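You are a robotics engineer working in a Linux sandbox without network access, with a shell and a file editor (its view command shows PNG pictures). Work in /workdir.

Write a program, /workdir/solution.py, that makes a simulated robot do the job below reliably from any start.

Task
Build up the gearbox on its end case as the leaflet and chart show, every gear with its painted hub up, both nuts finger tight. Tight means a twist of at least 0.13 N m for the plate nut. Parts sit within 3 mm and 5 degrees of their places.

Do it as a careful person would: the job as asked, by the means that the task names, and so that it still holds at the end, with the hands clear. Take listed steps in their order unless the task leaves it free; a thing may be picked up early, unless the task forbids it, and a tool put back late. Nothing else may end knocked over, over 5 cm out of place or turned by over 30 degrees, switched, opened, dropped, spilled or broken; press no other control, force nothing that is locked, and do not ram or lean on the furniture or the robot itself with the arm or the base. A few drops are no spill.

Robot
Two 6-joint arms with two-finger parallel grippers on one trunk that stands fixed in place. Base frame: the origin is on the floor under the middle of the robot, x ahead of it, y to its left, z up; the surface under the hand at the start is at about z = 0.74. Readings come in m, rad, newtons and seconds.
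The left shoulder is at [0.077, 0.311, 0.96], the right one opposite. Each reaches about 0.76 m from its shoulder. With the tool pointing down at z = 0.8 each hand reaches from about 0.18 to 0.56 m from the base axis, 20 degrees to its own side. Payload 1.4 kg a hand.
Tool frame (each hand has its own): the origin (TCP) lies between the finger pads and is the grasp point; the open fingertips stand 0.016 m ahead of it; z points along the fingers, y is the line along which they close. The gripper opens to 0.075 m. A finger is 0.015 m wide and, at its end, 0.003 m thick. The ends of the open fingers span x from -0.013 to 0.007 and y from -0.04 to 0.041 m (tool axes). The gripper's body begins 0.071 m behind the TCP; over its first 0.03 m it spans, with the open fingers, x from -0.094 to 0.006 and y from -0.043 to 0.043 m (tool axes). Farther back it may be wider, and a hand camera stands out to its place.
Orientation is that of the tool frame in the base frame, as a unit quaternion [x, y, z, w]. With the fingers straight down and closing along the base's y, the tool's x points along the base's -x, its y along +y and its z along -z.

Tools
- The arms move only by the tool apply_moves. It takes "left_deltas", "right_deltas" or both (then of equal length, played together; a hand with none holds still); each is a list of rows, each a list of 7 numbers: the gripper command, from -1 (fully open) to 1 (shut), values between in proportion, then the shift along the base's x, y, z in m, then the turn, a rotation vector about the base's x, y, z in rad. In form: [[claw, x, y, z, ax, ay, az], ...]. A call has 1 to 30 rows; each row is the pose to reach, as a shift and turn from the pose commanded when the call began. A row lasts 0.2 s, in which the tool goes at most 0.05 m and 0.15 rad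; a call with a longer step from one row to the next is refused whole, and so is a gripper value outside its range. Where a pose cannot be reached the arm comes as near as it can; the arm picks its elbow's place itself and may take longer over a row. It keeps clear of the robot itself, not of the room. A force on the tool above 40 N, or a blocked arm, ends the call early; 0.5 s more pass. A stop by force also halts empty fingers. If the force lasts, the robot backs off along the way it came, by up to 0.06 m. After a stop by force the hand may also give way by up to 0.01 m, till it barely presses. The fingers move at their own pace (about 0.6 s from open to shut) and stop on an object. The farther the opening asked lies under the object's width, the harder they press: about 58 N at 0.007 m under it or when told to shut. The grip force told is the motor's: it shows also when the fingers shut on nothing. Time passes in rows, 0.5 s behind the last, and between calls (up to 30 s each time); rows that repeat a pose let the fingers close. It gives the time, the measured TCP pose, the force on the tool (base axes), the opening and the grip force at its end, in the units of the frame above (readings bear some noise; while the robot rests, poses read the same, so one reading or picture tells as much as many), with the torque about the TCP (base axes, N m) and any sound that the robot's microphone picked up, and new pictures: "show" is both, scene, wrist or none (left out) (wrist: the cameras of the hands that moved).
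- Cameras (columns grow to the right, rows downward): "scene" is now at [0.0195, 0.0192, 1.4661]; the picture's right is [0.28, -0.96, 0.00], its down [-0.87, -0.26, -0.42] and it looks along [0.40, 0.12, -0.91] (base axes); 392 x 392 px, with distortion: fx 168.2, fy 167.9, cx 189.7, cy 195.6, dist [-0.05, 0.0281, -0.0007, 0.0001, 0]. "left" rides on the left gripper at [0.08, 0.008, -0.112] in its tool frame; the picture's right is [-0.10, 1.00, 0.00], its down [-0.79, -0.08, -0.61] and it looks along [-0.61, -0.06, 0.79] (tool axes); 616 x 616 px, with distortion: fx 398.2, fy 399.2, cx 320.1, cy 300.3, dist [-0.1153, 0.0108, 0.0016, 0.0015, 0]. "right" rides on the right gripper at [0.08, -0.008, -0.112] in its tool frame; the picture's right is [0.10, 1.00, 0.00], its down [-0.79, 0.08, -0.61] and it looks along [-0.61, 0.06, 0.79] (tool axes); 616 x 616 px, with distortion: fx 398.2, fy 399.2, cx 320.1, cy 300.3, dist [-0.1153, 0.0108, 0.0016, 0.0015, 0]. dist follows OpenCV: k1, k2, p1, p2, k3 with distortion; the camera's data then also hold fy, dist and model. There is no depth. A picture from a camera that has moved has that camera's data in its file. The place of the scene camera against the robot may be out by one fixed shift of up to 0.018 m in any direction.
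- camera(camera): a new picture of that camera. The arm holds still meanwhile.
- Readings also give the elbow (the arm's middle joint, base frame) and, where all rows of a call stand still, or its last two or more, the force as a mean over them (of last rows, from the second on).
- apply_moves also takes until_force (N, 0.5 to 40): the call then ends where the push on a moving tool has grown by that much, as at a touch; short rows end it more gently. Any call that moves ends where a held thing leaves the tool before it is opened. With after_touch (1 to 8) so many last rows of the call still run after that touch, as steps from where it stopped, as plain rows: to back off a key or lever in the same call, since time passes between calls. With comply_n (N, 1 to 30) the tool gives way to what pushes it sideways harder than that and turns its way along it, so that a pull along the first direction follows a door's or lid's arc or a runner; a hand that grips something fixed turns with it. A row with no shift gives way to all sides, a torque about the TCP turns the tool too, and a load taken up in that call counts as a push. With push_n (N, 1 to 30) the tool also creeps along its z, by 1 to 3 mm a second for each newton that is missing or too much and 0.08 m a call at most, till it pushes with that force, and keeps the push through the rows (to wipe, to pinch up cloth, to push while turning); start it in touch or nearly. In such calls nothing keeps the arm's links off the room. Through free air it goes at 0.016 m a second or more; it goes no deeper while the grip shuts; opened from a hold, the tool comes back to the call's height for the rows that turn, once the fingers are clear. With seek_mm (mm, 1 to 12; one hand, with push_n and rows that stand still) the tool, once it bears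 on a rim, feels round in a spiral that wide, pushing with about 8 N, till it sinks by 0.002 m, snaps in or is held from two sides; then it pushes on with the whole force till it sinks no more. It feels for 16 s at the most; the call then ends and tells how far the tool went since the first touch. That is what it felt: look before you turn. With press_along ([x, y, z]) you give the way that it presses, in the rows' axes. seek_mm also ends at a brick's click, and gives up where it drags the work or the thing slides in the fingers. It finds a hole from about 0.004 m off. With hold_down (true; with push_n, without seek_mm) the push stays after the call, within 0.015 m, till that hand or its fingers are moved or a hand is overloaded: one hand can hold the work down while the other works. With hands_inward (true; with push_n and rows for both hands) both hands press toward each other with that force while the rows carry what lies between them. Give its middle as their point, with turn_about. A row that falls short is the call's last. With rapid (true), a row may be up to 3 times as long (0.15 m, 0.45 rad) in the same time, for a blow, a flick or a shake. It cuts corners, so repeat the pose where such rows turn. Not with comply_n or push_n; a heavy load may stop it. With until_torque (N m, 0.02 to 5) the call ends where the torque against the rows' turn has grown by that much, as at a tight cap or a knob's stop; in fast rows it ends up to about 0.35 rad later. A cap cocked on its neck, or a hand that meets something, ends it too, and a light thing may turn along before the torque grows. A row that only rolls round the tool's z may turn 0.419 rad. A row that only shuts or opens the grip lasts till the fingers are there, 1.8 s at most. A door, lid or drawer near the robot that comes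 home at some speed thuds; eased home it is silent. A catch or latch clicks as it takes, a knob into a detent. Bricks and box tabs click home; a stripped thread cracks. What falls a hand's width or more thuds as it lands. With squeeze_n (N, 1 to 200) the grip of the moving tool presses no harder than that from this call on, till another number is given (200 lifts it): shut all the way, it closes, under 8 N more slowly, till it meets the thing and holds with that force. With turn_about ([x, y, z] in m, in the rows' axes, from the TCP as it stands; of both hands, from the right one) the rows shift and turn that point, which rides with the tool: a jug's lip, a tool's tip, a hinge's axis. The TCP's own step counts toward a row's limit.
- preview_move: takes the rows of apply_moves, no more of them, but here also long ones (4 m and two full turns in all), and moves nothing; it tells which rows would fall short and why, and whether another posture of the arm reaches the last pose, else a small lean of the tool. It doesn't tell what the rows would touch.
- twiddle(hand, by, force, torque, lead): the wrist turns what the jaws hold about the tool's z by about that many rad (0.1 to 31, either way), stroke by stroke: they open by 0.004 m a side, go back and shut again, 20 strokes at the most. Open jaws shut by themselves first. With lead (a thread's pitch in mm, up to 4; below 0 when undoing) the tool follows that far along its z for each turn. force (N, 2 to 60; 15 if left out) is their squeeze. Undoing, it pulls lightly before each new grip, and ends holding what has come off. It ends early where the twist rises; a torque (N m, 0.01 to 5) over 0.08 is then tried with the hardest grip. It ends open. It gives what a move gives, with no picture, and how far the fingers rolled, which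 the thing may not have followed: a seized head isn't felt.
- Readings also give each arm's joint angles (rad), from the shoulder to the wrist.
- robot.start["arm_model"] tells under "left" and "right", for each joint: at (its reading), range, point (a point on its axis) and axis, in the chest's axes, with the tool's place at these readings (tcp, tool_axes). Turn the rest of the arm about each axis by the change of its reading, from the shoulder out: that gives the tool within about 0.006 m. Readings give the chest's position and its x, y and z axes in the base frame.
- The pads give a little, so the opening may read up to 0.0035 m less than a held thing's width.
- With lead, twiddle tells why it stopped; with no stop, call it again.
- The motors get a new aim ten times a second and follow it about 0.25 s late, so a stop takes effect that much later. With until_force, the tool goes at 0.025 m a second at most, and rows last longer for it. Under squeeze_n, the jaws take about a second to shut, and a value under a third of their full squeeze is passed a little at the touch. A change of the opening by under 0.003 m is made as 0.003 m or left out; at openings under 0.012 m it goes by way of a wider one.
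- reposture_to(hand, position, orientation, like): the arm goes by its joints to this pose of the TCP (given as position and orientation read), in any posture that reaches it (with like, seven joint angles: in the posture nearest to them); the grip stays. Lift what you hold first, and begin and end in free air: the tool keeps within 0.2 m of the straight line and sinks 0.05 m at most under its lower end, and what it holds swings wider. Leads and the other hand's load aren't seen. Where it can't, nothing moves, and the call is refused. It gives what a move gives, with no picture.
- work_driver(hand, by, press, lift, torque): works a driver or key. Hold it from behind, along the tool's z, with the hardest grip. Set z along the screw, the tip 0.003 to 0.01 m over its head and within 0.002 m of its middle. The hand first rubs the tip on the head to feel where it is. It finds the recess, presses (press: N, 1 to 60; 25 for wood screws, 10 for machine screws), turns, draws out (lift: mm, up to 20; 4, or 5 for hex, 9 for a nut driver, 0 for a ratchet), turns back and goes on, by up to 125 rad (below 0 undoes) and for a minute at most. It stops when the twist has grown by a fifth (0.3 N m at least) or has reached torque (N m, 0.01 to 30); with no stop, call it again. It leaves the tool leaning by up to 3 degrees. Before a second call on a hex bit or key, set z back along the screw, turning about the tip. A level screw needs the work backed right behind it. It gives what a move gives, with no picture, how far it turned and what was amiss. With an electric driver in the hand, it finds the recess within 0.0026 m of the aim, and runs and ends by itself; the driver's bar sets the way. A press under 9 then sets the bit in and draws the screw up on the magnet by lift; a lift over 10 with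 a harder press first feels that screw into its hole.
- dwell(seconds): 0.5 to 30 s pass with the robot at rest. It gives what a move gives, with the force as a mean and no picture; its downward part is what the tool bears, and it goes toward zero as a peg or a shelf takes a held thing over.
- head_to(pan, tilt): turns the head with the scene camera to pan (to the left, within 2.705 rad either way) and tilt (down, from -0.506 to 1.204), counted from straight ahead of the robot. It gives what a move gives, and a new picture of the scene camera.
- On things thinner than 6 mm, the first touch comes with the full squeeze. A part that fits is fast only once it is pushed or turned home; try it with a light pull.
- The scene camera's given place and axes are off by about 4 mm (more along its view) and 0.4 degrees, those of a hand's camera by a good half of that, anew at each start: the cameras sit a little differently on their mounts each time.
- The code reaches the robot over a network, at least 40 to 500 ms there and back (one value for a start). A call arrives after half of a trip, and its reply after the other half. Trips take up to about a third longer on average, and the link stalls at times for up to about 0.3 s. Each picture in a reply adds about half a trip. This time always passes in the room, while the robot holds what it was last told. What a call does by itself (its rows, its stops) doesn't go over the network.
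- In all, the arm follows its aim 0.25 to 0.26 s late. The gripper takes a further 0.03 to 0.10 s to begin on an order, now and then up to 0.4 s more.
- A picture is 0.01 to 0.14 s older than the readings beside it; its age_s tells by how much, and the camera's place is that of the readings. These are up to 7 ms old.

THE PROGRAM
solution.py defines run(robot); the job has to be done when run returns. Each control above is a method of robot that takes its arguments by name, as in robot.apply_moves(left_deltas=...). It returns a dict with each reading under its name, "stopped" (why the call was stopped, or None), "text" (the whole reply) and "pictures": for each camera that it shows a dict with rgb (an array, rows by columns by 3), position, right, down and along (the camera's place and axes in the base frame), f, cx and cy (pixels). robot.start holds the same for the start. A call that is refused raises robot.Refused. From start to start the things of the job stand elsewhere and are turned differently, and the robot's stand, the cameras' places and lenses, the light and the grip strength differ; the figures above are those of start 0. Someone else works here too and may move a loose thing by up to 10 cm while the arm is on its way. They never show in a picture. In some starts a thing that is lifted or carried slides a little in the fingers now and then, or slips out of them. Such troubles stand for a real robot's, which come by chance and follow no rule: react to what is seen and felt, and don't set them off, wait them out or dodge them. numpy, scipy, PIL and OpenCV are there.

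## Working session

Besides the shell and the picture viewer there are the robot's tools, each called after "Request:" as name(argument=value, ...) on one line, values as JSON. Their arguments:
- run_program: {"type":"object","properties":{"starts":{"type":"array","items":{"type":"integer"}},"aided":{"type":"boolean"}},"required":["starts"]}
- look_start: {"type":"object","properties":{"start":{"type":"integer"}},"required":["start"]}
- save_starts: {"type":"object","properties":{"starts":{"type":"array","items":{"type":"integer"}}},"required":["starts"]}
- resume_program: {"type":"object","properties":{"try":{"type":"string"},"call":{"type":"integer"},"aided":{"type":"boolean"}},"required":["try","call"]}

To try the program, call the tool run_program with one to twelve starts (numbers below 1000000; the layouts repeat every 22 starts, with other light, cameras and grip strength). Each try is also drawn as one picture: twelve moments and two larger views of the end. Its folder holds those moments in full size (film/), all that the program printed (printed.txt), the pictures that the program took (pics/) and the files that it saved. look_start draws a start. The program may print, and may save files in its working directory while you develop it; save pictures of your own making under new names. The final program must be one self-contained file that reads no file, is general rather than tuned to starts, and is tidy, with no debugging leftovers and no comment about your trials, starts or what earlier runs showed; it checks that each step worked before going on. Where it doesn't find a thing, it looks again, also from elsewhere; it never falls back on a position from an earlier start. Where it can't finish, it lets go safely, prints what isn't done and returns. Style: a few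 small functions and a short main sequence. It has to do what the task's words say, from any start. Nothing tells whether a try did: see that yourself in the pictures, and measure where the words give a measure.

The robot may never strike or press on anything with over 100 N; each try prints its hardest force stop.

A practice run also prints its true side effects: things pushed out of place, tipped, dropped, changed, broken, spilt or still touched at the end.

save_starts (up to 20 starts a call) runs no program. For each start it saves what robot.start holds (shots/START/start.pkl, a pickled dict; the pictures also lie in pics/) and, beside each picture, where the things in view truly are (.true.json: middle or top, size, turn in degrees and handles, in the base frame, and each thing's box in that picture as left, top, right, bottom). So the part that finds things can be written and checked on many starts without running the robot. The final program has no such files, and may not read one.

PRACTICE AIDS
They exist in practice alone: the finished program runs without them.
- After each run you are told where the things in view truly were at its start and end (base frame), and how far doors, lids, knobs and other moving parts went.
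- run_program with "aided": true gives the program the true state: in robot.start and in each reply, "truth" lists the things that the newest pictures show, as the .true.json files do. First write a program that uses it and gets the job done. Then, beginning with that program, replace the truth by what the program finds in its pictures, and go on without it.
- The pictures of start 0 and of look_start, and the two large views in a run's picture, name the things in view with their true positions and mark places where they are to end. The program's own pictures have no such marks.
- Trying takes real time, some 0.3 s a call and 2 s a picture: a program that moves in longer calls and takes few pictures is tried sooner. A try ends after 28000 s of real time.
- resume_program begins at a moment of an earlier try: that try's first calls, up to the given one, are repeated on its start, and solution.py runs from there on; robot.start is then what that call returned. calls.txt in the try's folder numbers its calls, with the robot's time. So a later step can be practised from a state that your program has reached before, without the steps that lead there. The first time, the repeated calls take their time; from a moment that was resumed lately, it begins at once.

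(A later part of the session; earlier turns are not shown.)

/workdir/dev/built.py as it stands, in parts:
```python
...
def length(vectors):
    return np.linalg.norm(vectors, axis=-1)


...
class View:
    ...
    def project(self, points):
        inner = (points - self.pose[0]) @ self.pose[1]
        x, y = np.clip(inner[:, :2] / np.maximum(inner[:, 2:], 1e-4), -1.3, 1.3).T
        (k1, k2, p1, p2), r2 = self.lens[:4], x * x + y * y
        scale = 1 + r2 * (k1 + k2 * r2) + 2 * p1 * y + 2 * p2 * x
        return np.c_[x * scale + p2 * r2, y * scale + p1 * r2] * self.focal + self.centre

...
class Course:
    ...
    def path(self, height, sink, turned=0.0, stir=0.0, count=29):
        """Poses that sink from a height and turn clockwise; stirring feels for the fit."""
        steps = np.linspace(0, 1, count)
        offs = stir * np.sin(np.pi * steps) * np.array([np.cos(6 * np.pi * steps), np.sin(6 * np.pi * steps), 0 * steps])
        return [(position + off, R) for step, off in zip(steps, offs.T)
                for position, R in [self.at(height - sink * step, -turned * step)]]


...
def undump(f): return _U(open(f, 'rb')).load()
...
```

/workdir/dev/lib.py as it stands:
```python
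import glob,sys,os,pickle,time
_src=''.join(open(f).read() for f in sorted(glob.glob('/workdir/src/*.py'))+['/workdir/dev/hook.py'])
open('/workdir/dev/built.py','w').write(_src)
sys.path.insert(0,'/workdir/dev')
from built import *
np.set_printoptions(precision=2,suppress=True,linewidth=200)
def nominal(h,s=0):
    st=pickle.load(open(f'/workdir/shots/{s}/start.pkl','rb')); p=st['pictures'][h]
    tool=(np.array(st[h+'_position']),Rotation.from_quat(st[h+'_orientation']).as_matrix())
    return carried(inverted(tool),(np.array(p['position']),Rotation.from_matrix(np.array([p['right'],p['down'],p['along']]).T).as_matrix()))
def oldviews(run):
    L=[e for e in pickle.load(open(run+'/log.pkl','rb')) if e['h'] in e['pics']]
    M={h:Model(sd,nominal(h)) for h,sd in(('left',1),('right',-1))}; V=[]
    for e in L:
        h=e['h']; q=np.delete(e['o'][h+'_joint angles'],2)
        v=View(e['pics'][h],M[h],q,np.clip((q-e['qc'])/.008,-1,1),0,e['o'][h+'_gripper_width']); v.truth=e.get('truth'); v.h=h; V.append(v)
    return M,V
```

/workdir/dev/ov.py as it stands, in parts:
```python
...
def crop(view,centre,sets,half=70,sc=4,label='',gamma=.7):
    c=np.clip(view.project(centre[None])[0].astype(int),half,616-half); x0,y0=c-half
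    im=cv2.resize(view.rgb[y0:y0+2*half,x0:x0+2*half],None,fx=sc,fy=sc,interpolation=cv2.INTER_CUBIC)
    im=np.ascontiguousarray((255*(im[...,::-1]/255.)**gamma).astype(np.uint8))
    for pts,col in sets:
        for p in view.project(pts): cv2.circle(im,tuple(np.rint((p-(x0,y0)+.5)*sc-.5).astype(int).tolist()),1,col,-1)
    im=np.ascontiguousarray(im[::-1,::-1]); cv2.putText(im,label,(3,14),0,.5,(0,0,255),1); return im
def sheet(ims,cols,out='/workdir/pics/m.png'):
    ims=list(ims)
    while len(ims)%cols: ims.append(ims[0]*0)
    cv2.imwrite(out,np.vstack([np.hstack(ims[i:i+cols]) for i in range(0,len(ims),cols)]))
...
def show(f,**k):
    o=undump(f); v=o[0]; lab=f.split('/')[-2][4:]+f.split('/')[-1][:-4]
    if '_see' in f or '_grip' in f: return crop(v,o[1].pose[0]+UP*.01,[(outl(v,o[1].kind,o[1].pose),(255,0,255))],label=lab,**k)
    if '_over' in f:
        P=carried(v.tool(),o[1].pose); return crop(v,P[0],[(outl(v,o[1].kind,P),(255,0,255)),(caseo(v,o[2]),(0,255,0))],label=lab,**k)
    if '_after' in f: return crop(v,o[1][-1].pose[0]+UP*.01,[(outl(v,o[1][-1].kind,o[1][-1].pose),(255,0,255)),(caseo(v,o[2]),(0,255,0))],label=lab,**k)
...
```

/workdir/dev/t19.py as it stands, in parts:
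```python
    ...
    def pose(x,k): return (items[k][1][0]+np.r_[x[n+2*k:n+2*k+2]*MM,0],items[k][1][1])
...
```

Request:
run_program(starts=[29,32,34,35,36,37,38,39,40,41])

```text
start 29: the program ran to its end; ended at 1643 s after 628 calls; force stops 0; side effects: none; picture: runs/036_start29/film.png
truly, at the start (base frame, m): eighteen tooth gear middle [0.625, 0.402, 0.75], turned 149.0 degrees; forty tooth gear middle [0.633, 0.612, 0.75], turned 158.0 degrees; twenty-three tooth gear middle [0.512, 0.588, 0.75], turned -38.0 degrees; spacer sleeve middle [0.378, 0.188, 0.745], turned -80.0 degrees; synchro hub middle [0.547, -0.319, 0.745], turned -75.0 degrees; twenty-three tooth gear middle [0.447, 0.35, 0.75], turned -11.0 degrees; thirty-five tooth gear middle [0.417, 0.458, 0.75], turned 11.0 degrees; spacer sleeve middle [0.373, 0.053, 0.745], turned 117.0 degrees; spacer sleeve middle [0.354, -0.218, 0.745], turned -139.0 degrees; twenty-seven tooth gear middle [0.366, 0.575, 0.75], turned 92.0 degrees; thirty-one tooth gear middle [0.544, 0.448, 0.75], turned 100.0 degrees; spacer sleeve middle [0.396, -0.125, 0.745], turned -115.0 degrees; synchro hub middle [0.711, 0.093, 0.745], turned 132.0 degrees; thirty-one tooth gear middle [0.653, 0.292, 0.75], turned 120.0 degrees; twenty-seven tooth gear middle [0.542, 0.341, 0.75], turned 164.0 degrees; sealed bearing middle [0.33, -0.143, 0.746], turned 98.0 degrees
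truly, at the end (base frame, m): eighteen tooth gear middle [0.5, 0.189, 0.78], turned -114.0 degrees; forty tooth gear middle [0.5, 0.131, 0.78], turned 134.0 degrees; twenty-three tooth gear middle [0.5, 0.189, 0.81], turned -80.0 degrees; synchro hub middle [0.5, 0.131, 0.795], turned -80.0 degrees; twenty-three tooth gear middle [0.464, 0.21, 0.78], turned -22.0 degrees; thirty-five tooth gear middle [0.5, 0.131, 0.81], turned -12.0 degrees; twenty-seven tooth gear middle [0.5, 0.189, 0.84], turned 13.0 degrees; thirty-one tooth gear middle [0.5, 0.131, 0.84], turned 73.0 degrees; synchro hub middle [0.5, 0.131, 0.855], turned 124.0 degrees; thirty-one tooth gear middle [0.5, 0.189, 0.87], turned 106.0 degrees; twenty-seven tooth gear middle [0.5, 0.131, 0.87], turned 138.0 degrees; sealed bearing middle [0.5, 0.189, 0.886], turned 125.0 degrees; sealed bearing middle [0.5, 0.131, 0.886], turned -110.0 degrees; bearing plate middle [0.5, 0.16, 0.888], turned -90.0 degrees; plate nut middle [0.5, 0.068, 0.899], turned 111.0 degrees; plate nut middle [0.5, 0.252, 0.899], turned 141.0 degrees
  ! 47 stopped in row 6 (left hand): the held thing left the tool; the commanded pose is now the 
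Trying again: the red gear slipped out
  ! 69 stopped in row 9 (left hand): the held thing left the tool; the commanded pose is now the 
Trying again: the white gear slipped out
  ! 199 stopped in row 8 (left hand): the held thing left the tool; the commanded pose is now the 
Trying again: the blue gear slipped out
  ! 325 stopped in row 28 (right hand): the held thing left the tool; the commanded pose is now th
Trying again: the plate slipped out
built 20 t 1642.7

start 32: the program ran to its end; ended at 1758 s after 640 calls; force stops 1, the hardest at 40 N; side effects: none; picture: runs/036_start32/film.png
truly, at the start (base frame, m): eighteen tooth gear middle [0.607, 0.442, 0.75], turned 35.0 degrees; forty tooth gear middle [0.559, 0.589, 0.75], turned 62.0 degrees; twenty-three tooth gear middle [0.384, 0.624, 0.75], turned 105.0 degrees; spacer sleeve middle [0.484, -0.079, 0.745], turned 91.0 degrees; synchro hub middle [0.531, -0.292, 0.745], turned -113.0 degrees; twenty-three tooth gear middle [0.417, 0.401, 0.75], turned 0.0 degrees; thirty-five tooth gear middle [0.31, 0.502, 0.75], turned 29.0 degrees; spacer sleeve middle [0.344, -0.159, 0.745], turned 153.0 degrees; spacer sleeve middle [0.587, -0.194, 0.745], turned -15.0 degrees; twenty-seven tooth gear middle [0.31, 0.613, 0.75], turned 6.0 degrees; thirty-one tooth gear middle [0.423, 0.529, 0.75], turned -100.0 degrees; spacer sleeve middle [0.463, -0.215, 0.745], turned 5.0 degrees; synchro hub middle [0.519, 0.062, 0.745], turned 66.0 degrees; thirty-one tooth gear middle [0.568, 0.356, 0.75], turned 164.0 degrees; twenty-seven tooth gear middle [0.273, 0.292, 0.75], turned 165.0 degrees; sealed bearing middle [0.529, -0.196, 0.746], turned -84.0 degrees
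truly, at the end (base frame, m): eighteen tooth gear middle [0.4, 0.239, 0.78], turned 28.0 degrees; forty tooth gear middle [0.4, 0.181, 0.78], turned 43.0 degrees; twenty-three tooth gear middle [0.365, 0.259, 0.78], turned 44.0 degrees; synchro hub middle [0.4, 0.181, 0.855], turned 23.0 degrees; twenty-three tooth gear middle [0.4, 0.239, 0.81], turned -18.0 degrees; thirty-five tooth gear middle [0.4, 0.181, 0.81], turned -7.0 degrees; twenty-seven tooth gear middle [0.4, 0.239, 0.84], turned -79.0 degrees; thirty-one tooth gear middle [0.4, 0.181, 0.84], turned -135.0 degrees; thirty-one tooth gear middle [0.4, 0.239, 0.87], turned 140.0 degrees; twenty-seven tooth gear middle [0.4, 0.181, 0.87], turned -159.0 degrees; sealed bearing middle [0.4, 0.181, 0.886], turned 12.0 degrees; sealed bearing middle [0.4, 0.239, 0.886], turned -69.0 degrees; bearing plate middle [0.399, 0.21, 0.888], turned 90.0 degrees; plate nut middle [0.4, 0.302, 0.899], turned 85.0 degrees; plate nut middle [0.4, 0.118, 0.899], turned -127.0 degrees
Trying again: the brass hub is not where it was
Trying again: the bearing cannot be brought to its place in this hold
  ! 319 stopped in row 5 (left hand): the held thing left the tool; the commanded pose is now the 
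Trying again: the bearing slipped out
  ! 335 stopped in row 6 (left hand): the held thing left the tool; the commanded pose is now the 
Trying again: the bearing slipped out
  ! 390 stopped in row 1 (left hand): the force on the tool passed its limit at 40 N (the readings
built 20 t 1757.7

start 34: the program ran to its end; ended at 1654 s after 655 calls; force stops 0; side effects: none; picture: runs/036_start34/film.png
truly, at the start (base frame, m): eighteen tooth gear middle [0.677, 0.44, 0.75], turned 159.0 degrees; forty tooth gear middle [0.6, 0.575, 0.75], turned -150.0 degrees; twenty-three tooth gear middle [0.498, 0.594, 0.75], turned -15.0 degrees; spacer sleeve middle [0.34, 0.027, 0.745], turned -87.0 degrees; synchro hub middle [0.397, -0.037, 0.745], turned 171.0 degrees; twenty-three tooth gear middle [0.39, 0.318, 0.75], turned -128.0 degrees; thirty-five tooth gear middle [0.386, 0.425, 0.75], turned 40.0 degrees; spacer sleeve middle [0.489, -0.348, 0.745], turned -17.0 degrees; spacer sleeve middle [0.526, -0.269, 0.745], turned 68.0 degrees; twenty-seven tooth gear middle [0.415, 0.596, 0.75], turned 105.0 degrees; thirty-one tooth gear middle [0.513, 0.457, 0.75], turned 102.0 degrees; spacer sleeve middle [0.356, -0.313, 0.745], turned 142.0 degrees; synchro hub middle [0.599, -0.182, 0.745], turned -156.0 degrees; thirty-one tooth gear middle [0.658, 0.302, 0.75], turned 116.0 degrees; twenty-seven tooth gear middle [0.509, 0.367, 0.75], turned -171.0 degrees; sealed bearing middle [0.526, -0.036, 0.746], turned -170.0 degrees
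truly, at the end (base frame, m): eighteen tooth gear middle [0.5, 0.189, 0.78], turned 148.0 degrees; forty tooth gear middle [0.5, 0.13, 0.78], turned -170.0 degrees; twenty-three tooth gear middle [0.465, 0.209, 0.78], turned -56.0 degrees; synchro hub middle [0.5, 0.131, 0.795], turned 147.0 degrees; twenty-three tooth gear middle [0.5, 0.189, 0.81], turned -138.0 degrees; thirty-five tooth gear middle [0.5, 0.131, 0.81], turned 19.0 degrees; twenty-seven tooth gear middle [0.5, 0.131, 0.87], turned 43.0 degrees; thirty-one tooth gear middle [0.5, 0.131, 0.84], turned 77.0 degrees; synchro hub middle [0.5, 0.131, 0.855], turned -121.0 degrees; thirty-one tooth gear middle [0.5, 0.188, 0.87], turned 102.0 degrees; twenty-seven tooth gear middle [0.5, 0.188, 0.84], turned 143.0 degrees; sealed bearing middle [0.5, 0.131, 0.886], turned -155.0 degrees; sealed bearing middle [0.5, 0.189, 0.886], turned -111.0 degrees; bearing plate middle [0.5, 0.16, 0.888], turned 90.0 degrees; plate nut middle [0.5, 0.068, 0.899], turned -67.0 degrees; plate nut middle [0.5, 0.252, 0.899], turned 74.0 degrees
  ! 355 ['left hand out of reach, approached as far as the arm can: row 1 (row 1: the arm is stret
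Trying again: the plate was not gripped well
built 20 t 1654.3

start 35: the program ran to its end; ended at 1211 s after 362 calls; force stops 0; side effects: none; picture: runs/036_start35/film.png
truly, at the start (base frame, m): eighteen tooth gear middle [0.597, 0.535, 0.75], turned -107.0 degrees; forty tooth gear middle [0.666, 0.66, 0.75], turned -90.0 degrees; twenty-three tooth gear middle [0.466, 0.604, 0.75], turned 62.0 degrees; spacer sleeve middle [0.388, -0.125, 0.745], turned 126.0 degrees; synchro hub middle [0.628, 0.141, 0.745], turned -100.0 degrees; twenty-three tooth gear middle [0.351, 0.324, 0.75], turned 3.0 degrees; thirty-five tooth gear middle [0.386, 0.498, 0.75], turned -79.0 degrees; spacer sleeve middle [0.386, -0.181, 0.745], turned -59.0 degrees; spacer sleeve middle [0.553, -0.184, 0.745], turned 146.0 degrees; twenty-seven tooth gear middle [0.364, 0.615, 0.75], turned 64.0 degrees; thirty-one tooth gear middle [0.509, 0.511, 0.75], turned 85.0 degrees; spacer sleeve middle [0.587, -0.241, 0.745], turned -65.0 degrees; synchro hub middle [0.509, -0.084, 0.745], turned -81.0 degrees; thirty-one tooth gear middle [0.637, 0.287, 0.75], turned -107.0 degrees; twenty-seven tooth gear middle [0.541, 0.424, 0.75], turned 168.0 degrees; sealed bearing middle [0.446, -0.208, 0.746], turned 175.0 degrees
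truly, at the end (base frame, m): eighteen tooth gear middle [0.597, 0.535, 0.75], turned -107.0 degrees; forty tooth gear middle [0.703, 0.306, 0.75], turned 175.0 degrees; twenty-three tooth gear middle [0.464, 0.259, 0.78], turned 28.0 degrees; spacer sleeve middle [0.388, -0.125, 0.745], turned 126.0 degrees; synchro hub middle [0.628, 0.141, 0.745], turned -100.0 degrees; twenty-three tooth gear middle [0.351, 0.324, 0.75], turned 3.0 degrees; thirty-five tooth gear middle [0.386, 0.498, 0.75], turned -79.0 degrees; spacer sleeve middle [0.386, -0.181, 0.745], turned -59.0 degrees; spacer sleeve middle [0.553, -0.184, 0.745], turned 146.0 degrees; twenty-seven tooth gear middle [0.364, 0.615, 0.75], turned 64.0 degrees; thirty-one tooth gear middle [0.509, 0.511, 0.75], turned 85.0 degrees; spacer sleeve middle [0.587, -0.241, 0.745], turned -65.0 degrees; synchro hub middle [0.509, -0.084, 0.745], turned -81.0 degrees; thirty-one tooth gear middle [0.635, 0.291, 0.75], turned -106.0 degrees; twenty-seven tooth gear middle [0.541, 0.424, 0.75], turned 168.0 degrees; sealed bearing middle [0.446, -0.208, 0.746], turned 175.0 degrees
  ! 51 stopped in row 9 (left hand): the held thing left the tool; the commanded pose is now the 
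Trying again: the red gear slipped out
STUCK the red gear cannot be brought to its place
built 1 t 1210.7

start 36: the program ran to its end; ended at 1712 s after 616 calls; force stops 0; side effects: none; picture: runs/036_start36/film.png
truly, at the start (base frame, m): eighteen tooth gear middle [0.714, 0.285, 0.75], turned 37.0 degrees; forty tooth gear middle [0.642, 0.503, 0.75], turned -93.0 degrees; twenty-three tooth gear middle [0.513, 0.491, 0.75], turned -81.0 degrees; spacer sleeve middle [0.357, 0.096, 0.745], turned 117.0 degrees; synchro hub middle [0.641, -0.197, 0.745], turned -115.0 degrees; twenty-three tooth gear middle [0.382, 0.28, 0.75], turned 19.0 degrees; thirty-five tooth gear middle [0.392, 0.398, 0.75], turned -64.0 degrees; spacer sleeve middle [0.434, -0.137, 0.745], turned 130.0 degrees; spacer sleeve middle [0.617, -0.019, 0.745], turned -125.0 degrees; twenty-seven tooth gear middle [0.441, 0.498, 0.75], turned 88.0 degrees; thirty-one tooth gear middle [0.493, 0.397, 0.75], turned 95.0 degrees; spacer sleeve middle [0.345, -0.107, 0.745], turned 76.0 degrees; synchro hub middle [0.353, 0.002, 0.745], turned 42.0 degrees; thirty-one tooth gear middle [0.664, 0.141, 0.75], turned 150.0 degrees; twenty-seven tooth gear middle [0.551, 0.308, 0.75], turned 138.0 degrees; sealed bearing middle [0.527, -0.44, 0.746], turned 159.0 degrees
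truly, at the end (base frame, m): eighteen tooth gear middle [0.5, 0.139, 0.78], turned 17.0 degrees; forty tooth gear middle [0.5, 0.081, 0.78], turned -102.0 degrees; twenty-three tooth gear middle [0.465, 0.159, 0.78], turned -117.0 degrees; synchro hub middle [0.5, 0.081, 0.855], turned -87.0 degrees; twenty-three tooth gear middle [0.5, 0.139, 0.81], turned 16.0 degrees; thirty-five tooth gear middle [0.5, 0.08, 0.81], turned -77.0 degrees; twenty-seven tooth gear middle [0.5, 0.139, 0.84], turned 34.0 degrees; thirty-one tooth gear middle [0.5, 0.081, 0.84], turned 70.0 degrees; spacer sleeve middle [0.5, 0.139, 0.795], turned 126.0 degrees; synchro hub middle [0.5, 0.081, 0.795], turned 16.0 degrees; thirty-one tooth gear middle [0.5, 0.139, 0.87], turned 160.0 degrees; twenty-seven tooth gear middle [0.5, 0.081, 0.87], turned 111.0 degrees; sealed bearing middle [0.5, 0.081, 0.886], turned -147.0 degrees; sealed bearing middle [0.5, 0.139, 0.886], turned 176.0 degrees; bearing plate middle [0.5, 0.11, 0.888], turned 90.0 degrees; plate nut middle [0.5, 0.018, 0.899], turned 47.0 degrees
Trying again: the brass hub cannot be brought to its place in this hold
built 20 t 1711.9

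start 37: the program ran to its end; ended at 1667 s after 567 calls; force stops 0; side effects: none; picture: runs/036_start37/film.png
truly, at the start (base frame, m): eighteen tooth gear middle [0.548, 0.486, 0.75], turned 29.0 degrees; forty tooth gear middle [0.526, 0.64, 0.75], turned 20.0 degrees; twenty-three tooth gear middle [0.4, 0.579, 0.75], turned -46.0 degrees; spacer sleeve middle [0.239, 0.19, 0.745], turned 25.0 degrees; synchro hub middle [0.418, -0.247, 0.745], turned 81.0 degrees; twenty-three tooth gear middle [0.271, 0.315, 0.75], turned 145.0 degrees; thirty-five tooth gear middle [0.305, 0.519, 0.75], turned 150.0 degrees; spacer sleeve middle [0.618, -0.051, 0.745], turned -52.0 degrees; spacer sleeve middle [0.355, -0.177, 0.745], turned -161.0 degrees; thirty-one tooth gear middle [0.421, 0.489, 0.75], turned 106.0 degrees; spacer sleeve middle [0.296, -0.047, 0.745], turned -122.0 degrees; synchro hub middle [0.559, 0.158, 0.745], turned -73.0 degrees; thirty-one tooth gear middle [0.52, 0.262, 0.75], turned -131.0 degrees; twenty-seven tooth gear middle [0.468, 0.383, 0.75], turned -106.0 degrees; sealed bearing middle [0.291, -0.253, 0.746], turned -45.0 degrees; sealed bearing middle [0.54, 0.079, 0.746], turned 121.0 degrees
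truly, at the end (base frame, m): eighteen tooth gear middle [0.4, 0.239, 0.78], turned 9.0 degrees; forty tooth gear middle [0.4, 0.181, 0.78], turned -13.0 degrees; twenty-three tooth gear middle [0.365, 0.26, 0.78], turned -129.0 degrees; spacer sleeve middle [0.239, 0.19, 0.745], turned 25.0 degrees; synchro hub middle [0.418, -0.247, 0.745], turned 81.0 degrees; twenty-three tooth gear middle [0.329, 0.317, 0.758], turned 152.0 degrees; thirty-five tooth gear middle [0.4, 0.181, 0.81], turned 97.0 degrees; spacer sleeve middle [0.618, -0.051, 0.745], turned -52.0 degrees; spacer sleeve middle [0.355, -0.177, 0.745], turned -161.0 degrees; twenty-seven tooth gear middle [0.288, 0.657, 0.75], turned -101.0 degrees; thirty-one tooth gear middle [0.421, 0.489, 0.75], turned 106.0 degrees; spacer sleeve middle [0.4, 0.239, 0.795], turned -64.0 degrees; thirty-one tooth gear middle [0.52, 0.262, 0.75], turned -131.0 degrees; twenty-seven tooth gear middle [0.468, 0.383, 0.75], turned -106.0 degrees; sealed bearing middle [0.291, -0.253, 0.746], turned -45.0 degrees; sealed bearing middle [0.54, 0.079, 0.746], turned 121.0 degrees
Trying again: the yellow gear did not go on
  ! 81 stopped in row 9 (left hand): the held thing left the tool; the commanded pose is now the 
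Trying again: the red gear slipped out
  ! 120 stopped in row 6 (left hand): the held thing left the tool; the commanded pose is now the 
Trying again: the brass hub slipped out
Trying again: the sleeve is not where it was
  ! 166 stopped in row 5 (left hand): the held thing left the tool; the commanded pose is now the 
Trying again: the orange gear slipped out
  ! 189 stopped in row 6 (left hand): the held thing left the tool; the commanded pose is now the 
Trying again: the yellow gear slipped out
Trying again: the yellow gear was not gripped well
Trying again: the yellow gear was not gripped well
Trying again: the yellow gear was not gripped well
Trying again: the yellow gear was not gripped well
Trying again: the yellow gear was not gripped well
Trying again: the yellow gear was not gripped well
Trying again: the yellow gear was not gripped well
Trying again: the yellow gear was not gripped well
Trying again: the yellow gear was not gripped well
STUCK the yellow gear cannot be brought to its place
built 6 t 1667.4

start 38: the program ran to its end; ended at 1881 s after 631 calls; force stops 0; side effects: none; picture: runs/036_start38/film.png
truly, at the start (base frame, m): eighteen tooth gear middle [0.59, 0.435, 0.75], turned -164.0 degrees; twenty-three tooth gear middle [0.415, 0.53, 0.75], turned -46.0 degrees; spacer sleeve middle [0.389, -0.283, 0.745], turned -34.0 degrees; synchro hub middle [0.616, 0.088, 0.745], turned 7.0 degrees; twenty-three tooth gear middle [0.376, 0.407, 0.75], turned -2.0 degrees; thirty-five tooth gear middle [0.319, 0.485, 0.75], turned -6.0 degrees; spacer sleeve middle [0.226, -0.045, 0.745], turned 67.0 degrees; spacer sleeve middle [0.382, -0.092, 0.745], turned -175.0 degrees; twenty-seven tooth gear middle [0.33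, 0.616, 0.75], turned 98.0 degrees; thirty-one tooth gear middle [0.499, 0.503, 0.75], turned 106.0 degrees; spacer sleeve middle [0.553, -0.031, 0.745], turned 101.0 degrees; synchro hub middle [0.435, -0.189, 0.745], turned 67.0 degrees; twenty-seven tooth gear middle [0.466, 0.411, 0.75], turned 175.0 degrees; sealed bearing middle [0.255, -0.242, 0.746], turned 40.0 degrees; sealed bearing middle [0.564, -0.153, 0.746], turned -55.0 degrees; bearing plate middle [0.372, 0.014, 0.745], turned -7.0 degrees
truly, at the end (base frame, m): eighteen tooth gear middle [0.4, 0.239, 0.78], turned 177.0 degrees; forty tooth gear middle [0.4, 0.181, 0.78], turned 60.0 degrees; twenty-three tooth gear middle [0.364, 0.26, 0.78], turned -110.0 degrees; twenty-three tooth gear middle [0.4, 0.239, 0.81], turned -25.0 degrees; thirty-five tooth gear middle [0.4, 0.181, 0.81], turned -50.0 degrees; twenty-seven tooth gear middle [0.4, 0.181, 0.87], turned 27.0 degrees; thirty-one tooth gear middle [0.4, 0.181, 0.84], turned 75.0 degrees; synchro hub middle [0.4, 0.181, 0.855], turned 56.0 degrees; thirty-one tooth gear middle [0.4, 0.239, 0.87], turned -46.0 degrees; twenty-seven tooth gear middle [0.4, 0.239, 0.84], turned 126.0 degrees; sealed bearing middle [0.4, 0.239, 0.886], turned 26.0 degrees; sealed bearing middle [0.4, 0.181, 0.886], turned 55.0 degrees; bearing plate middle [0.4, 0.21, 0.888], turned 90.0 degrees; plate nut middle [0.4, 0.302, 0.899], turned -153.0 degrees; plate nut middle [0.4, 0.118, 0.899], turned -7.0 degrees
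Trying again: the red gear is not where it was
Trying again: the bearing cannot be brought to its place in this hold
built 20 t 1880.5

start 39: the program ran to its end; ended at 1700 s after 640 calls; force stops 0; side effects: none; picture: runs/036_start39/film.png
truly, at the start (base frame, m): eighteen tooth gear middle [0.575, 0.537, 0.75], turned -24.0 degrees; forty tooth gear middle [0.567, 0.678, 0.75], turned -105.0 degrees; twenty-three tooth gear middle [0.451, 0.639, 0.75], turned -52.0 degrees; spacer sleeve middle [0.56, -0.085, 0.745], turned -105.0 degrees; synchro hub middle [0.357, -0.117, 0.745], turned -104.0 degrees; twenty-three tooth gear middle [0.298, 0.396, 0.75], turned -171.0 degrees; thirty-five tooth gear middle [0.345, 0.484, 0.75], turned 21.0 degrees; spacer sleeve middle [0.416, -0.198, 0.745], turned 11.0 degrees; spacer sleeve middle [0.671, -0.147, 0.745], turned -130.0 degrees; twenty-seven tooth gear middle [0.353, 0.619, 0.75], turned 68.0 degrees; thirty-one tooth gear middle [0.642, 0.433, 0.75], turned 2.0 degrees; spacer sleeve middle [0.561, -0.303, 0.745], turned 89.0 degrees; synchro hub middle [0.465, -0.106, 0.745], turned 110.0 degrees; thirty-one tooth gear middle [0.587, 0.192, 0.75], turned -159.0 degrees; twenty-seven tooth gear middle [0.499, 0.451, 0.75], turned -174.0 degrees; sealed bearing middle [0.624, -0.065, 0.746], turned -108.0 degrees
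truly, at the end (base frame, m): eighteen tooth gear middle [0.45, 0.239, 0.78], turned -56.0 degrees; forty tooth gear middle [0.45, 0.181, 0.78], turned -120.0 degrees; twenty-three tooth gear middle [0.415, 0.259, 0.78], turned -91.0 degrees; synchro hub middle [0.45, 0.181, 0.795], turned -118.0 degrees; twenty-three tooth gear middle [0.45, 0.239, 0.81], turned 130.0 degrees; thirty-five tooth gear middle [0.45, 0.181, 0.81], turned -12.0 degrees; twenty-seven tooth gear middle [0.45, 0.239, 0.84], turned -2.0 degrees; thirty-one tooth gear middle [0.45, 0.239, 0.87], turned -12.0 degrees; synchro hub middle [0.45, 0.181, 0.855], turned 101.0 degrees; thirty-one tooth gear middle [0.45, 0.181, 0.84], turned -126.0 degrees; twenty-seven tooth gear middle [0.45, 0.181, 0.87], turned 150.0 degrees; sealed bearing middle [0.45, 0.239, 0.886], turned -69.0 degrees; sealed bearing middle [0.45, 0.181, 0.886], turned 149.0 degrees; bearing plate middle [0.449, 0.21, 0.888], turned -90.0 degrees; plate nut middle [0.45, 0.302, 0.899], turned 139.0 degrees; plate nut middle [0.45, 0.118, 0.899], turned -82.0 degrees
Trying again: the green gear was not gripped well
built 20 t 1699.7

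start 40: the program ran to its end; ended at 1670 s after 637 calls; force stops 0; side effects: none; picture: runs/036_start40/film.png
truly, at the start (base frame, m): forty tooth gear middle [0.605, 0.581, 0.75], turned -48.0 degrees; twenty-three tooth gear middle [0.477, 0.558, 0.75], turned 110.0 degrees; spacer sleeve middle [0.348, -0.048, 0.745], turned 44.0 degrees; synchro hub middle [0.404, -0.197, 0.745], turned 14.0 degrees; twenty-three tooth gear middle [0.391, 0.339, 0.75], turned -150.0 degrees; thirty-five tooth gear middle [0.391, 0.439, 0.75], turned -153.0 degrees; spacer sleeve middle [0.687, 0.058, 0.745], turned 80.0 degrees; spacer sleeve middle [0.543, -0.166, 0.745], turned -167.0 degrees; twenty-seven tooth gear middle [0.375, 0.582, 0.75], turned 81.0 degrees; thirty-one tooth gear middle [0.493, 0.47, 0.75], turned 86.0 degrees; spacer sleeve middle [0.358, -0.128, 0.745], turned -76.0 degrees; synchro hub middle [0.311, 0.085, 0.745], turned 55.0 degrees; thirty-one tooth gear middle [0.687, 0.204, 0.75], turned 74.0 degrees; twenty-seven tooth gear middle [0.5, 0.384, 0.75], turned 164.0 degrees; sealed bearing middle [0.654, -0.057, 0.746], turned -9.0 degrees; sealed bearing middle [0.711, -0.278, 0.746], turned 65.0 degrees
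truly, at the end (base frame, m): eighteen tooth gear middle [0.5, 0.189, 0.78], turned -56.0 degrees; forty tooth gear middle [0.5, 0.131, 0.78], turned -76.0 degrees; twenty-three tooth gear middle [0.464, 0.21, 0.78], turned 81.0 degrees; synchro hub middle [0.5, 0.131, 0.855], turned 3.0 degrees; twenty-three tooth gear middle [0.5, 0.189, 0.81], turned -163.0 degrees; thirty-five tooth gear middle [0.5, 0.131, 0.81], turned -167.0 degrees; twenty-seven tooth gear middle [0.5, 0.189, 0.84], turned -1.0 degrees; thirty-one tooth gear middle [0.5, 0.131, 0.84], turned 59.0 degrees; synchro hub middle [0.5, 0.131, 0.795], turned 22.0 degrees; thirty-one tooth gear middle [0.5, 0.189, 0.87], turned 76.0 degrees; twenty-seven tooth gear middle [0.5, 0.131, 0.87], turned 132.0 degrees; sealed bearing middle [0.5, 0.131, 0.886], turned 31.0 degrees; sealed bearing middle [0.5, 0.189, 0.886], turned 109.0 degrees; bearing plate middle [0.501, 0.161, 0.888], turned 90.0 degrees; plate nut middle [0.5, 0.068, 0.899], turned 52.0 degrees; plate nut middle [0.5, 0.252, 0.899], turned 14.0 degrees
  ! 75 stopped in row 11 (left hand): the held thing left the tool; the commanded pose is now the
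Trying again: the sleeve slipped out
  ! 103 stopped in row 6 (left hand): the held thing left the tool; the commanded pose is now the 
Trying again: the orange gear slipped out
Trying again: the left arm has no free way
built 20 t 1669.9

start 41: the program ran to its end; ended at 1675 s after 628 calls; force stops 0; side effects: none; picture: runs/036_start41/film.png
truly, at the start (base frame, m): eighteen tooth gear middle [0.524, 0.38, 0.75], turned -89.0 degrees; forty tooth gear middle [0.507, 0.71, 0.75], turned 48.0 degrees; twenty-three tooth gear middle [0.396, 0.602, 0.75], turned -66.0 degrees; spacer sleeve middle [0.523, -0.068, 0.745], turned 99.0 degrees; synchro hub middle [0.584, -0.175, 0.745], turned 110.0 degrees; twenty-three tooth gear middle [0.304, 0.401, 0.75], turned -11.0 degrees; thirty-five tooth gear middle [0.291, 0.492, 0.75], turned 34.0 degrees; spacer sleeve middle [0.585, -0.336, 0.745], turned -15.0 degrees; spacer sleeve middle [0.25, -0.267, 0.745], turned 133.0 degrees; twenty-seven tooth gear middle [0.303, 0.597, 0.75], turned 81.0 degrees; thirty-one tooth gear middle [0.425, 0.495, 0.75], turned 103.0 degrees; spacer sleeve middle [0.516, -0.014, 0.745], turned -86.0 degrees; synchro hub middle [0.566, 0.092, 0.745], turned 4.0 degrees; thirty-one tooth gear middle [0.552, 0.307, 0.75], turned -8.0 degrees; twenty-seven tooth gear middle [0.439, 0.399, 0.75], turned -176.0 degrees; sealed bearing middle [0.33, -0.128, 0.746], turned -148.0 degrees
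truly, at the end (base frame, m): eighteen tooth gear middle [0.4, 0.239, 0.78], turned -105.0 degrees; forty tooth gear middle [0.4, 0.181, 0.78], turned 11.0 degrees; twenty-three tooth gear middle [0.365, 0.259, 0.78], turned -105.0 degrees; synchro hub middle [0.4, 0.181, 0.855], turned 99.0 degrees; twenty-three tooth gear middle [0.4, 0.239, 0.81], turned -52.0 degrees; thirty-five tooth gear middle [0.4, 0.181, 0.81], turned -8.0 degrees; twenty-seven tooth gear middle [0.4, 0.239, 0.84], turned 0.0 degrees; thirty-one tooth gear middle [0.4, 0.181, 0.84], turned 73.0 degrees; thirty-one tooth gear middle [0.4, 0.239, 0.87], turned -4.0 degrees; twenty-seven tooth gear middle [0.4, 0.181, 0.87], turned 146.0 degrees; sealed bearing middle [0.4, 0.181, 0.886], turned -110.0 degrees; sealed bearing middle [0.4, 0.239, 0.886], turned 69.0 degrees; bearing plate middle [0.4, 0.21, 0.888], turned -90.0 degrees; plate nut middle [0.4, 0.302, 0.899], turned 118.0 degrees; plate nut middle [0.4, 0.118, 0.899], turned -66.0 degrees
Trying again: the brass hub cannot be brought to its place in this hold
  ! 213 stopped in row 8 (left hand): the held thing left the tool; the commanded pose is now the 
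Trying again: the brass hub slipped out
  ! 271 stopped in row 9 (left hand): the held thing left the tool; the commanded pose is now the 
Trying again: the green gear slipped out
built 20 t 1674.5
```

```bash
cd /workdir; grep -v "None \[\]$" runs/036_start35/log.txt | awk '/slipped/{f=1} f' | cut -c1-140 | head -30; ls runs/036_start35/*.pkl | tr '\n' ' ' | sed 's/runs.036_start35.//g'; echo; grep -v "None \[\]$" runs/036_start37/log.txt | awk '/yellow gear slipped/{f=1} f' | cut -c1-140 | grep -v poise | head -40; python - <<'EOF'
import cv2,numpy as np
a=[cv2.imread(f'/workdir/runs/036_start{s}/film.png') for s in (35,37)]
print(a[0].shape)
h=a[0].shape[0]
cv2.imwrite('/workdir/pics/m.png',np.vstack([x[int(h*.6):] for x in a]))
EOF
```

```text
# Trying again: the red gear slipped out
#    loc 242 [-0.9 -1.6 -0.8 -1.4 -0.5 -5.4]
#    loc 229 [-0.1 -0.8 -0.4  0.   1.2 -4.2]
#    found red gear 0.00 [765.5 -32. ]
#    loc 280 [ 0.1  0.2  0.1  1.   0.5 -2.7]
#    loc 289 [ 1.7  0.9  0.2 -0.4 -5.   5.1]
#    loc 262 [-0.  -0.3 -0.1 -0.9  0.5 -2.5]
#    found red gear 0.00 [ 420.9 -204.6]
#    loc 446 [ 2.   2.1  0.2  0.9 -2.2  7.4]
#    loc 211 [ 1.2  2.   0.5  5.5 -5.1  4.7]
#    loc 333 [-0.6  0.  -0.1 -1.8  1.4  2.7]
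#    loc 268 [-1.   0.8  0.1 -0.3  1.6  5.3]
#    loc 418 [ 0.2 -0.6  0.4 -0.2 -0.9 -1. ]
#    loc 404 [ 1.2  0.4  0.4 -0.8 -4.1  2.4]
#    loc 374 [ 0.9  0.4 -0.1  1.  -2.6  1.6]
#    loc 400 [ 0.3 -0.3  0.3  0.1 -1.4 -0.6]
#    loc 280 [-0.2  0.1  0.1 -1.2  0.8  1.2]
#    loc 316 [ 0.1 -0.2 -0.1  0.3  1.2 -1.1]
#    loc 405 [-0.5  1.2  0.4  1.7 -0.9  4.7]
#    found red gear 0.00 [ 739.3 -221.7]
#    loc 296 [ 0.   0.1 -0.  -1.1 -0.3  1.2]
#    loc 278 [-0.1  0.8  0.1  1.6 -1.1  1.3]
#    found red gear 0.00 [351.2 606.2]
#    loc 288 [-0.4  1.2 -0.1  2.1  1.4  2.5]
#    loc 412 [ 0.9 -1.3 -0.1 -0.5 -0.1 -4.3]
#    loc 296 [ 0.3 -0.5 -0.   1.2 -1.6 -1.4]
#    found red gear 0.00 [ 431.9 -200.9]
#    loc 252 [-0.2 -1.2 -0.  -1.   2.1 -5.2]
#    loc 341 [-0.5 -0.8  0.2 -3.   1.3  0.9]
#    loc 446 [ 0.9 -0.4  0.2  1.2 -2.2 -2.7]
k018_state.pkl k019_see.pkl k025_over.pkl k030_after.pkl k031_state.pkl k032_see.pkl k044_see.pkl k050_over.pkl k067_look.pkl k070_look.pkl k085_look.pkl k087_look.pkl k090_look.pkl k106_look.pkl k108_look.pkl k117_look.pkl k133_look.pkl k135_look.pkl k143_look.pkl k159_look.pkl k161_look.pkl k170_look.pkl k186_look.pkl k188_look.pkl k191_look.pkl k207_look.pkl k209_look.pkl k218_look.pkl k234_look.pkl k236_look.pkl k244_look.pkl k260_look.pkl k262_look.pkl k271_look.pkl k287_look.pkl k289_look.pkl k292_look.pkl k308_look.pkl k310_look.pkl k319_look.pkl k335_look.pkl k337_look.pkl k345_look.pkl k361_look.pkl k361_state.pkl map.pkl 
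# Trying again: the yellow gear slipped out
#    loc 356 [-0.5  1.3  0.3  1.2  1.7  4.5]
#    loc 251 [ 0.5 -0.4  0.3  1.1 -2.2 -2.5]
#    found yellow gear 0.19 [307.  321.9]
#    loc 353 [ 0.9 -0.2  0.7  1.7 -2.9 -0.5]
#    loc 384 [ 0.2 -0.3  0.3 -0.9 -2.5  1.3]
#    loc 298 [ 0.  -0.5 -0.1 -1.6  0.3 -0.6]
#    found yellow gear 0.20 [307.1 322.1]
#    loc 446 [-0.1 -0.5  0.2  0.5 -0.1 -1.2]
#    loc 297 [-1.6  1.   0.3  1.7  1.7  3.8]
#    loc 434 [-0.2 -0.3 -0.  -1.4  2.  -1.7]
#    loc 399 [-0.7  1.  -0.3  1.4  2.3  1.9]
#    loc 301 [-0.6  0.8 -0.3  1.1  1.8  1.2]
#    loc 355 [-0.  -0.8  0.  -1.  -0.4 -1.8]
#    loc 409 [-0.1  0.3 -0.1  1.3  0.4  0.8]
#    loc 233 [ 1.3  0.1  0.8  1.  -6.1 -0.2]
#    loc 302 [-0.7 -0.9 -0.2 -3.5  3.5 -0.5]
#    loc 410 [ 0.5  0.1 -0.   0.1 -1.6 -0.6]
#    loc 235 [ 0.6  1.3  0.8  3.6 -4.8  2.5]
#    found yellow gear 0.20 [307.1 322.1]
#   > yellow gear left False cost 2.2 [ 22.  -84.9] [307.1 322.1]
#    loc 6 [-0.6 -0.6  0.1 -1.8  2.1  0.5]
#    see 1.00 [ 1.2  1.6  7.4 -0.  -0.   0.2]
#    landed [-3.2  1.4 -1.2  5.  12.2  3.2]
#    down [-2.8  1.5 -1.2  5.4 10.3  3.2] width 37.5 [-1.2, 1.2, 8.5]
# Trying again: the yellow gear was not gripped well
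#    loc 274 [ 0.2  0.8  0.1  2.  -1.   1.5]
#    loc 402 [ 0.  -0.1 -0.2  0.7 -0.1 -2. ]
#    found yellow gear 0.17 [307.2 322.1]
#    loc 380 [-0.1 -0.  -0.4 -1.5  0.6  0.9]
#    loc 437 [ 0.3 -0.5 -0.2 -1.   0.2 -1.8]
#    loc 307 [-0.5  0.   0.  -0.2  1.7 -1.3]
#    found yellow gear 0.16 [308.3 321.2]
#    loc 294 [-0.2 -1.  -0.9 -2.9  2.9 -0.9]
#    loc 430 [ 0.1  0.3  0.1  0.5 -0.9  0.2]
#    loc 431 [-0.3  0.2 -0.2 -1.1 -0.5  3. ]
#    loc 303 [ 0.1 -0.1  0.1 -0.4 -1.  -1.7]
#    loc 350 [ 0.1  0.3  0.3  0.1 -1.1  1.3]
#    loc 383 [ 0.2 -0.2 -0.  -0.6 -0.6  0.8]
#    loc 225 [ 0.2 -0.6  0.4 -1.6 -1.7 -1.2]
(1000, 1280, 3)
```

View /workdir/pics/m.png

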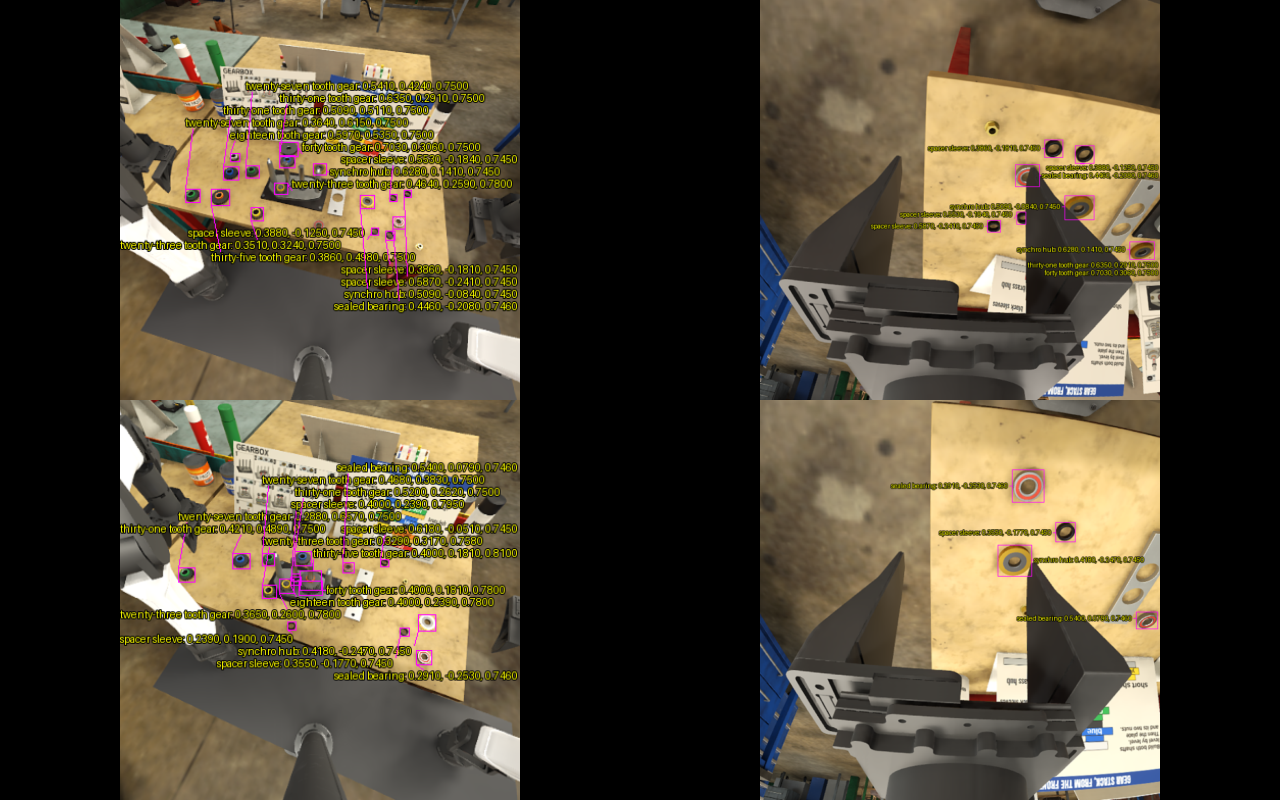

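```bash
cd /workdir && grep -v "#    found" runs/036_start35/log.txt | awk '$1==43{f=1} f{print} /slipped/{exit}' | cut -c1-160; cat > dev/t40.py <<'EOF'
import sys; sys.path.insert(0,'/workdir/dev')
from ov import *
ims=[]
def best(f,p,n=2):
    views,bench=undump(f); p=np.array(p); 
    vs=sorted([v for v in views if 30<v.project(p[None])[0][0]<590 and 20<v.project(p[None])[0][1]<400],key=lambda v:length(v.pose[0]-p))
    print(bench.case)
    return [crop(v,p,[],half=90,sc=2,label=f[9:20]) for v in vs[:n]]
ims+=best('runs/036_start35/k085_look.pkl',[.703,.306,.75],3)
ims+=[show('runs/036_start35/k050_over.pkl',half=180,sc=1)]
import glob
f=sorted(glob.glob('runs/036_start37/k2*_see.pkl'))
ims+=[show(x,half=180,sc=1) for x in f[:1]]
f=sorted(glob.glob('runs/035_start23/k[4-7]*_look.pkl'))
ims+=best(f[2],[.41,.082,.75],3)
sheet(ims,4)
EOF
python dev/t40.py
```

```text
43 162.2 apply_moves {'left_deltas': 3, 'show': 'none'} None []
#   > red gear left True cost 1.3 [25.  14.5] [455.4 402.3]
44 166.5 apply_moves {'left_deltas': 16, 'show': 'wrist'} None []
#    loc 34 [-0.4 -0.2 -0.8 -0.9  1.1  2.3]
#    see 1.00 [-0.5 -1.8 -0.  -0.   0.   0. ]
45 168.9 apply_moves {'left_deltas': 5, 'show': 'none'} None []
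46 171.6 apply_moves {'left_deltas': 9, 'show': 'none'} None []
#    poise [ 0.3 -0.7 11.2] [ 2.   3.5 -3.8  8.4 -0.4  0.6]
47 173.7 apply_moves {'left_deltas': 6, 'show': 'none'} None []
#    landed [ 1.3 -1.5  1.3 -4.1  7.4  3.2]
48 175.4 apply_moves {'left_deltas': 3, 'show': 'none', 'squeeze_n': 200} None []
#    down [ 1.9 -0.4  1.8  1.7  6.8  3.3] width 29.0 [-2.6, -1.0, 2.7]
49 180.0 apply_moves {'left_deltas': 16, 'show': 'none'} None []
50 182.7 apply_moves {'left_deltas': 9, 'show': 'wrist'} None []
#    held 0.97 [ 2.  -0.1  4.6  2.3  2.1 -1.2]
#    case 0.79 [-0.8  1.4  0.8 -1.1  1.5  2. ]
51 186.5 apply_moves {'left_deltas': 9, 'show': 'none'} stopped in row 9 (left hand): the held thing left the tool; the commanded pose is now the measured one [
#    poise [ 6.7 -1.9 22.2] [ 2.7  8.1  0.4  7.  -0.8  0.8]
52 189.2 apply_moves {'left_deltas': 9, 'show': 'none'} None []
#    poise [ 7.9 -3.9 22. ] [ 1.5 11.7  4.  10.6 -2.1  0.8]
53 191.9 apply_moves {'left_deltas': 9, 'show': 'none'} None []
#    poise [ 6.4 -2.3 18.9] [ 1.  12.   7.6 11.8 -3.4  0.4]
54 194.6 apply_moves {'left_deltas': 9, 'show': 'none'} None []
#    poise [ 5.4 -2.1 18.1] [ 0.9 12.  11.2 12.  -3.5  0. ]
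55 197.3 apply_moves {'left_deltas': 9, 'show': 'none'} None []
#    poise [ 4.3 -1.8 17.4] [ 0.8 12.  12.  12.  -3.6 -1. ]
56 199.1 apply_moves {'left_deltas': 3, 'show': 'none'} None []
57 200.7 apply_moves {'left_deltas': 2, 'show': 'none'} None []
58 201.8 reposture_to {'hand': 'left', 'position': [0.5210146080614053, 0.17670724715892158, 0.9839398676847981], 'like': [0.28868666766738293, 0.47315649218677
59 204.0 apply_moves {'left_deltas': 6, 'show': 'none'} None []
# Trying again: the red gear slipped out
(array([0.5 , 0.2 , 0.74]), array([[ 1.  ,  0.03,  0.  ],
       [-0.03,  1.  ,  0.  ],
       [-0.  , -0.  ,  1.  ]]))
(array([0.49, 0.11, 0.74]), array([[ 1., -0., -0.],
       [ 0.,  1.,  0.],
       [ 0., -0.,  1.]]))
```

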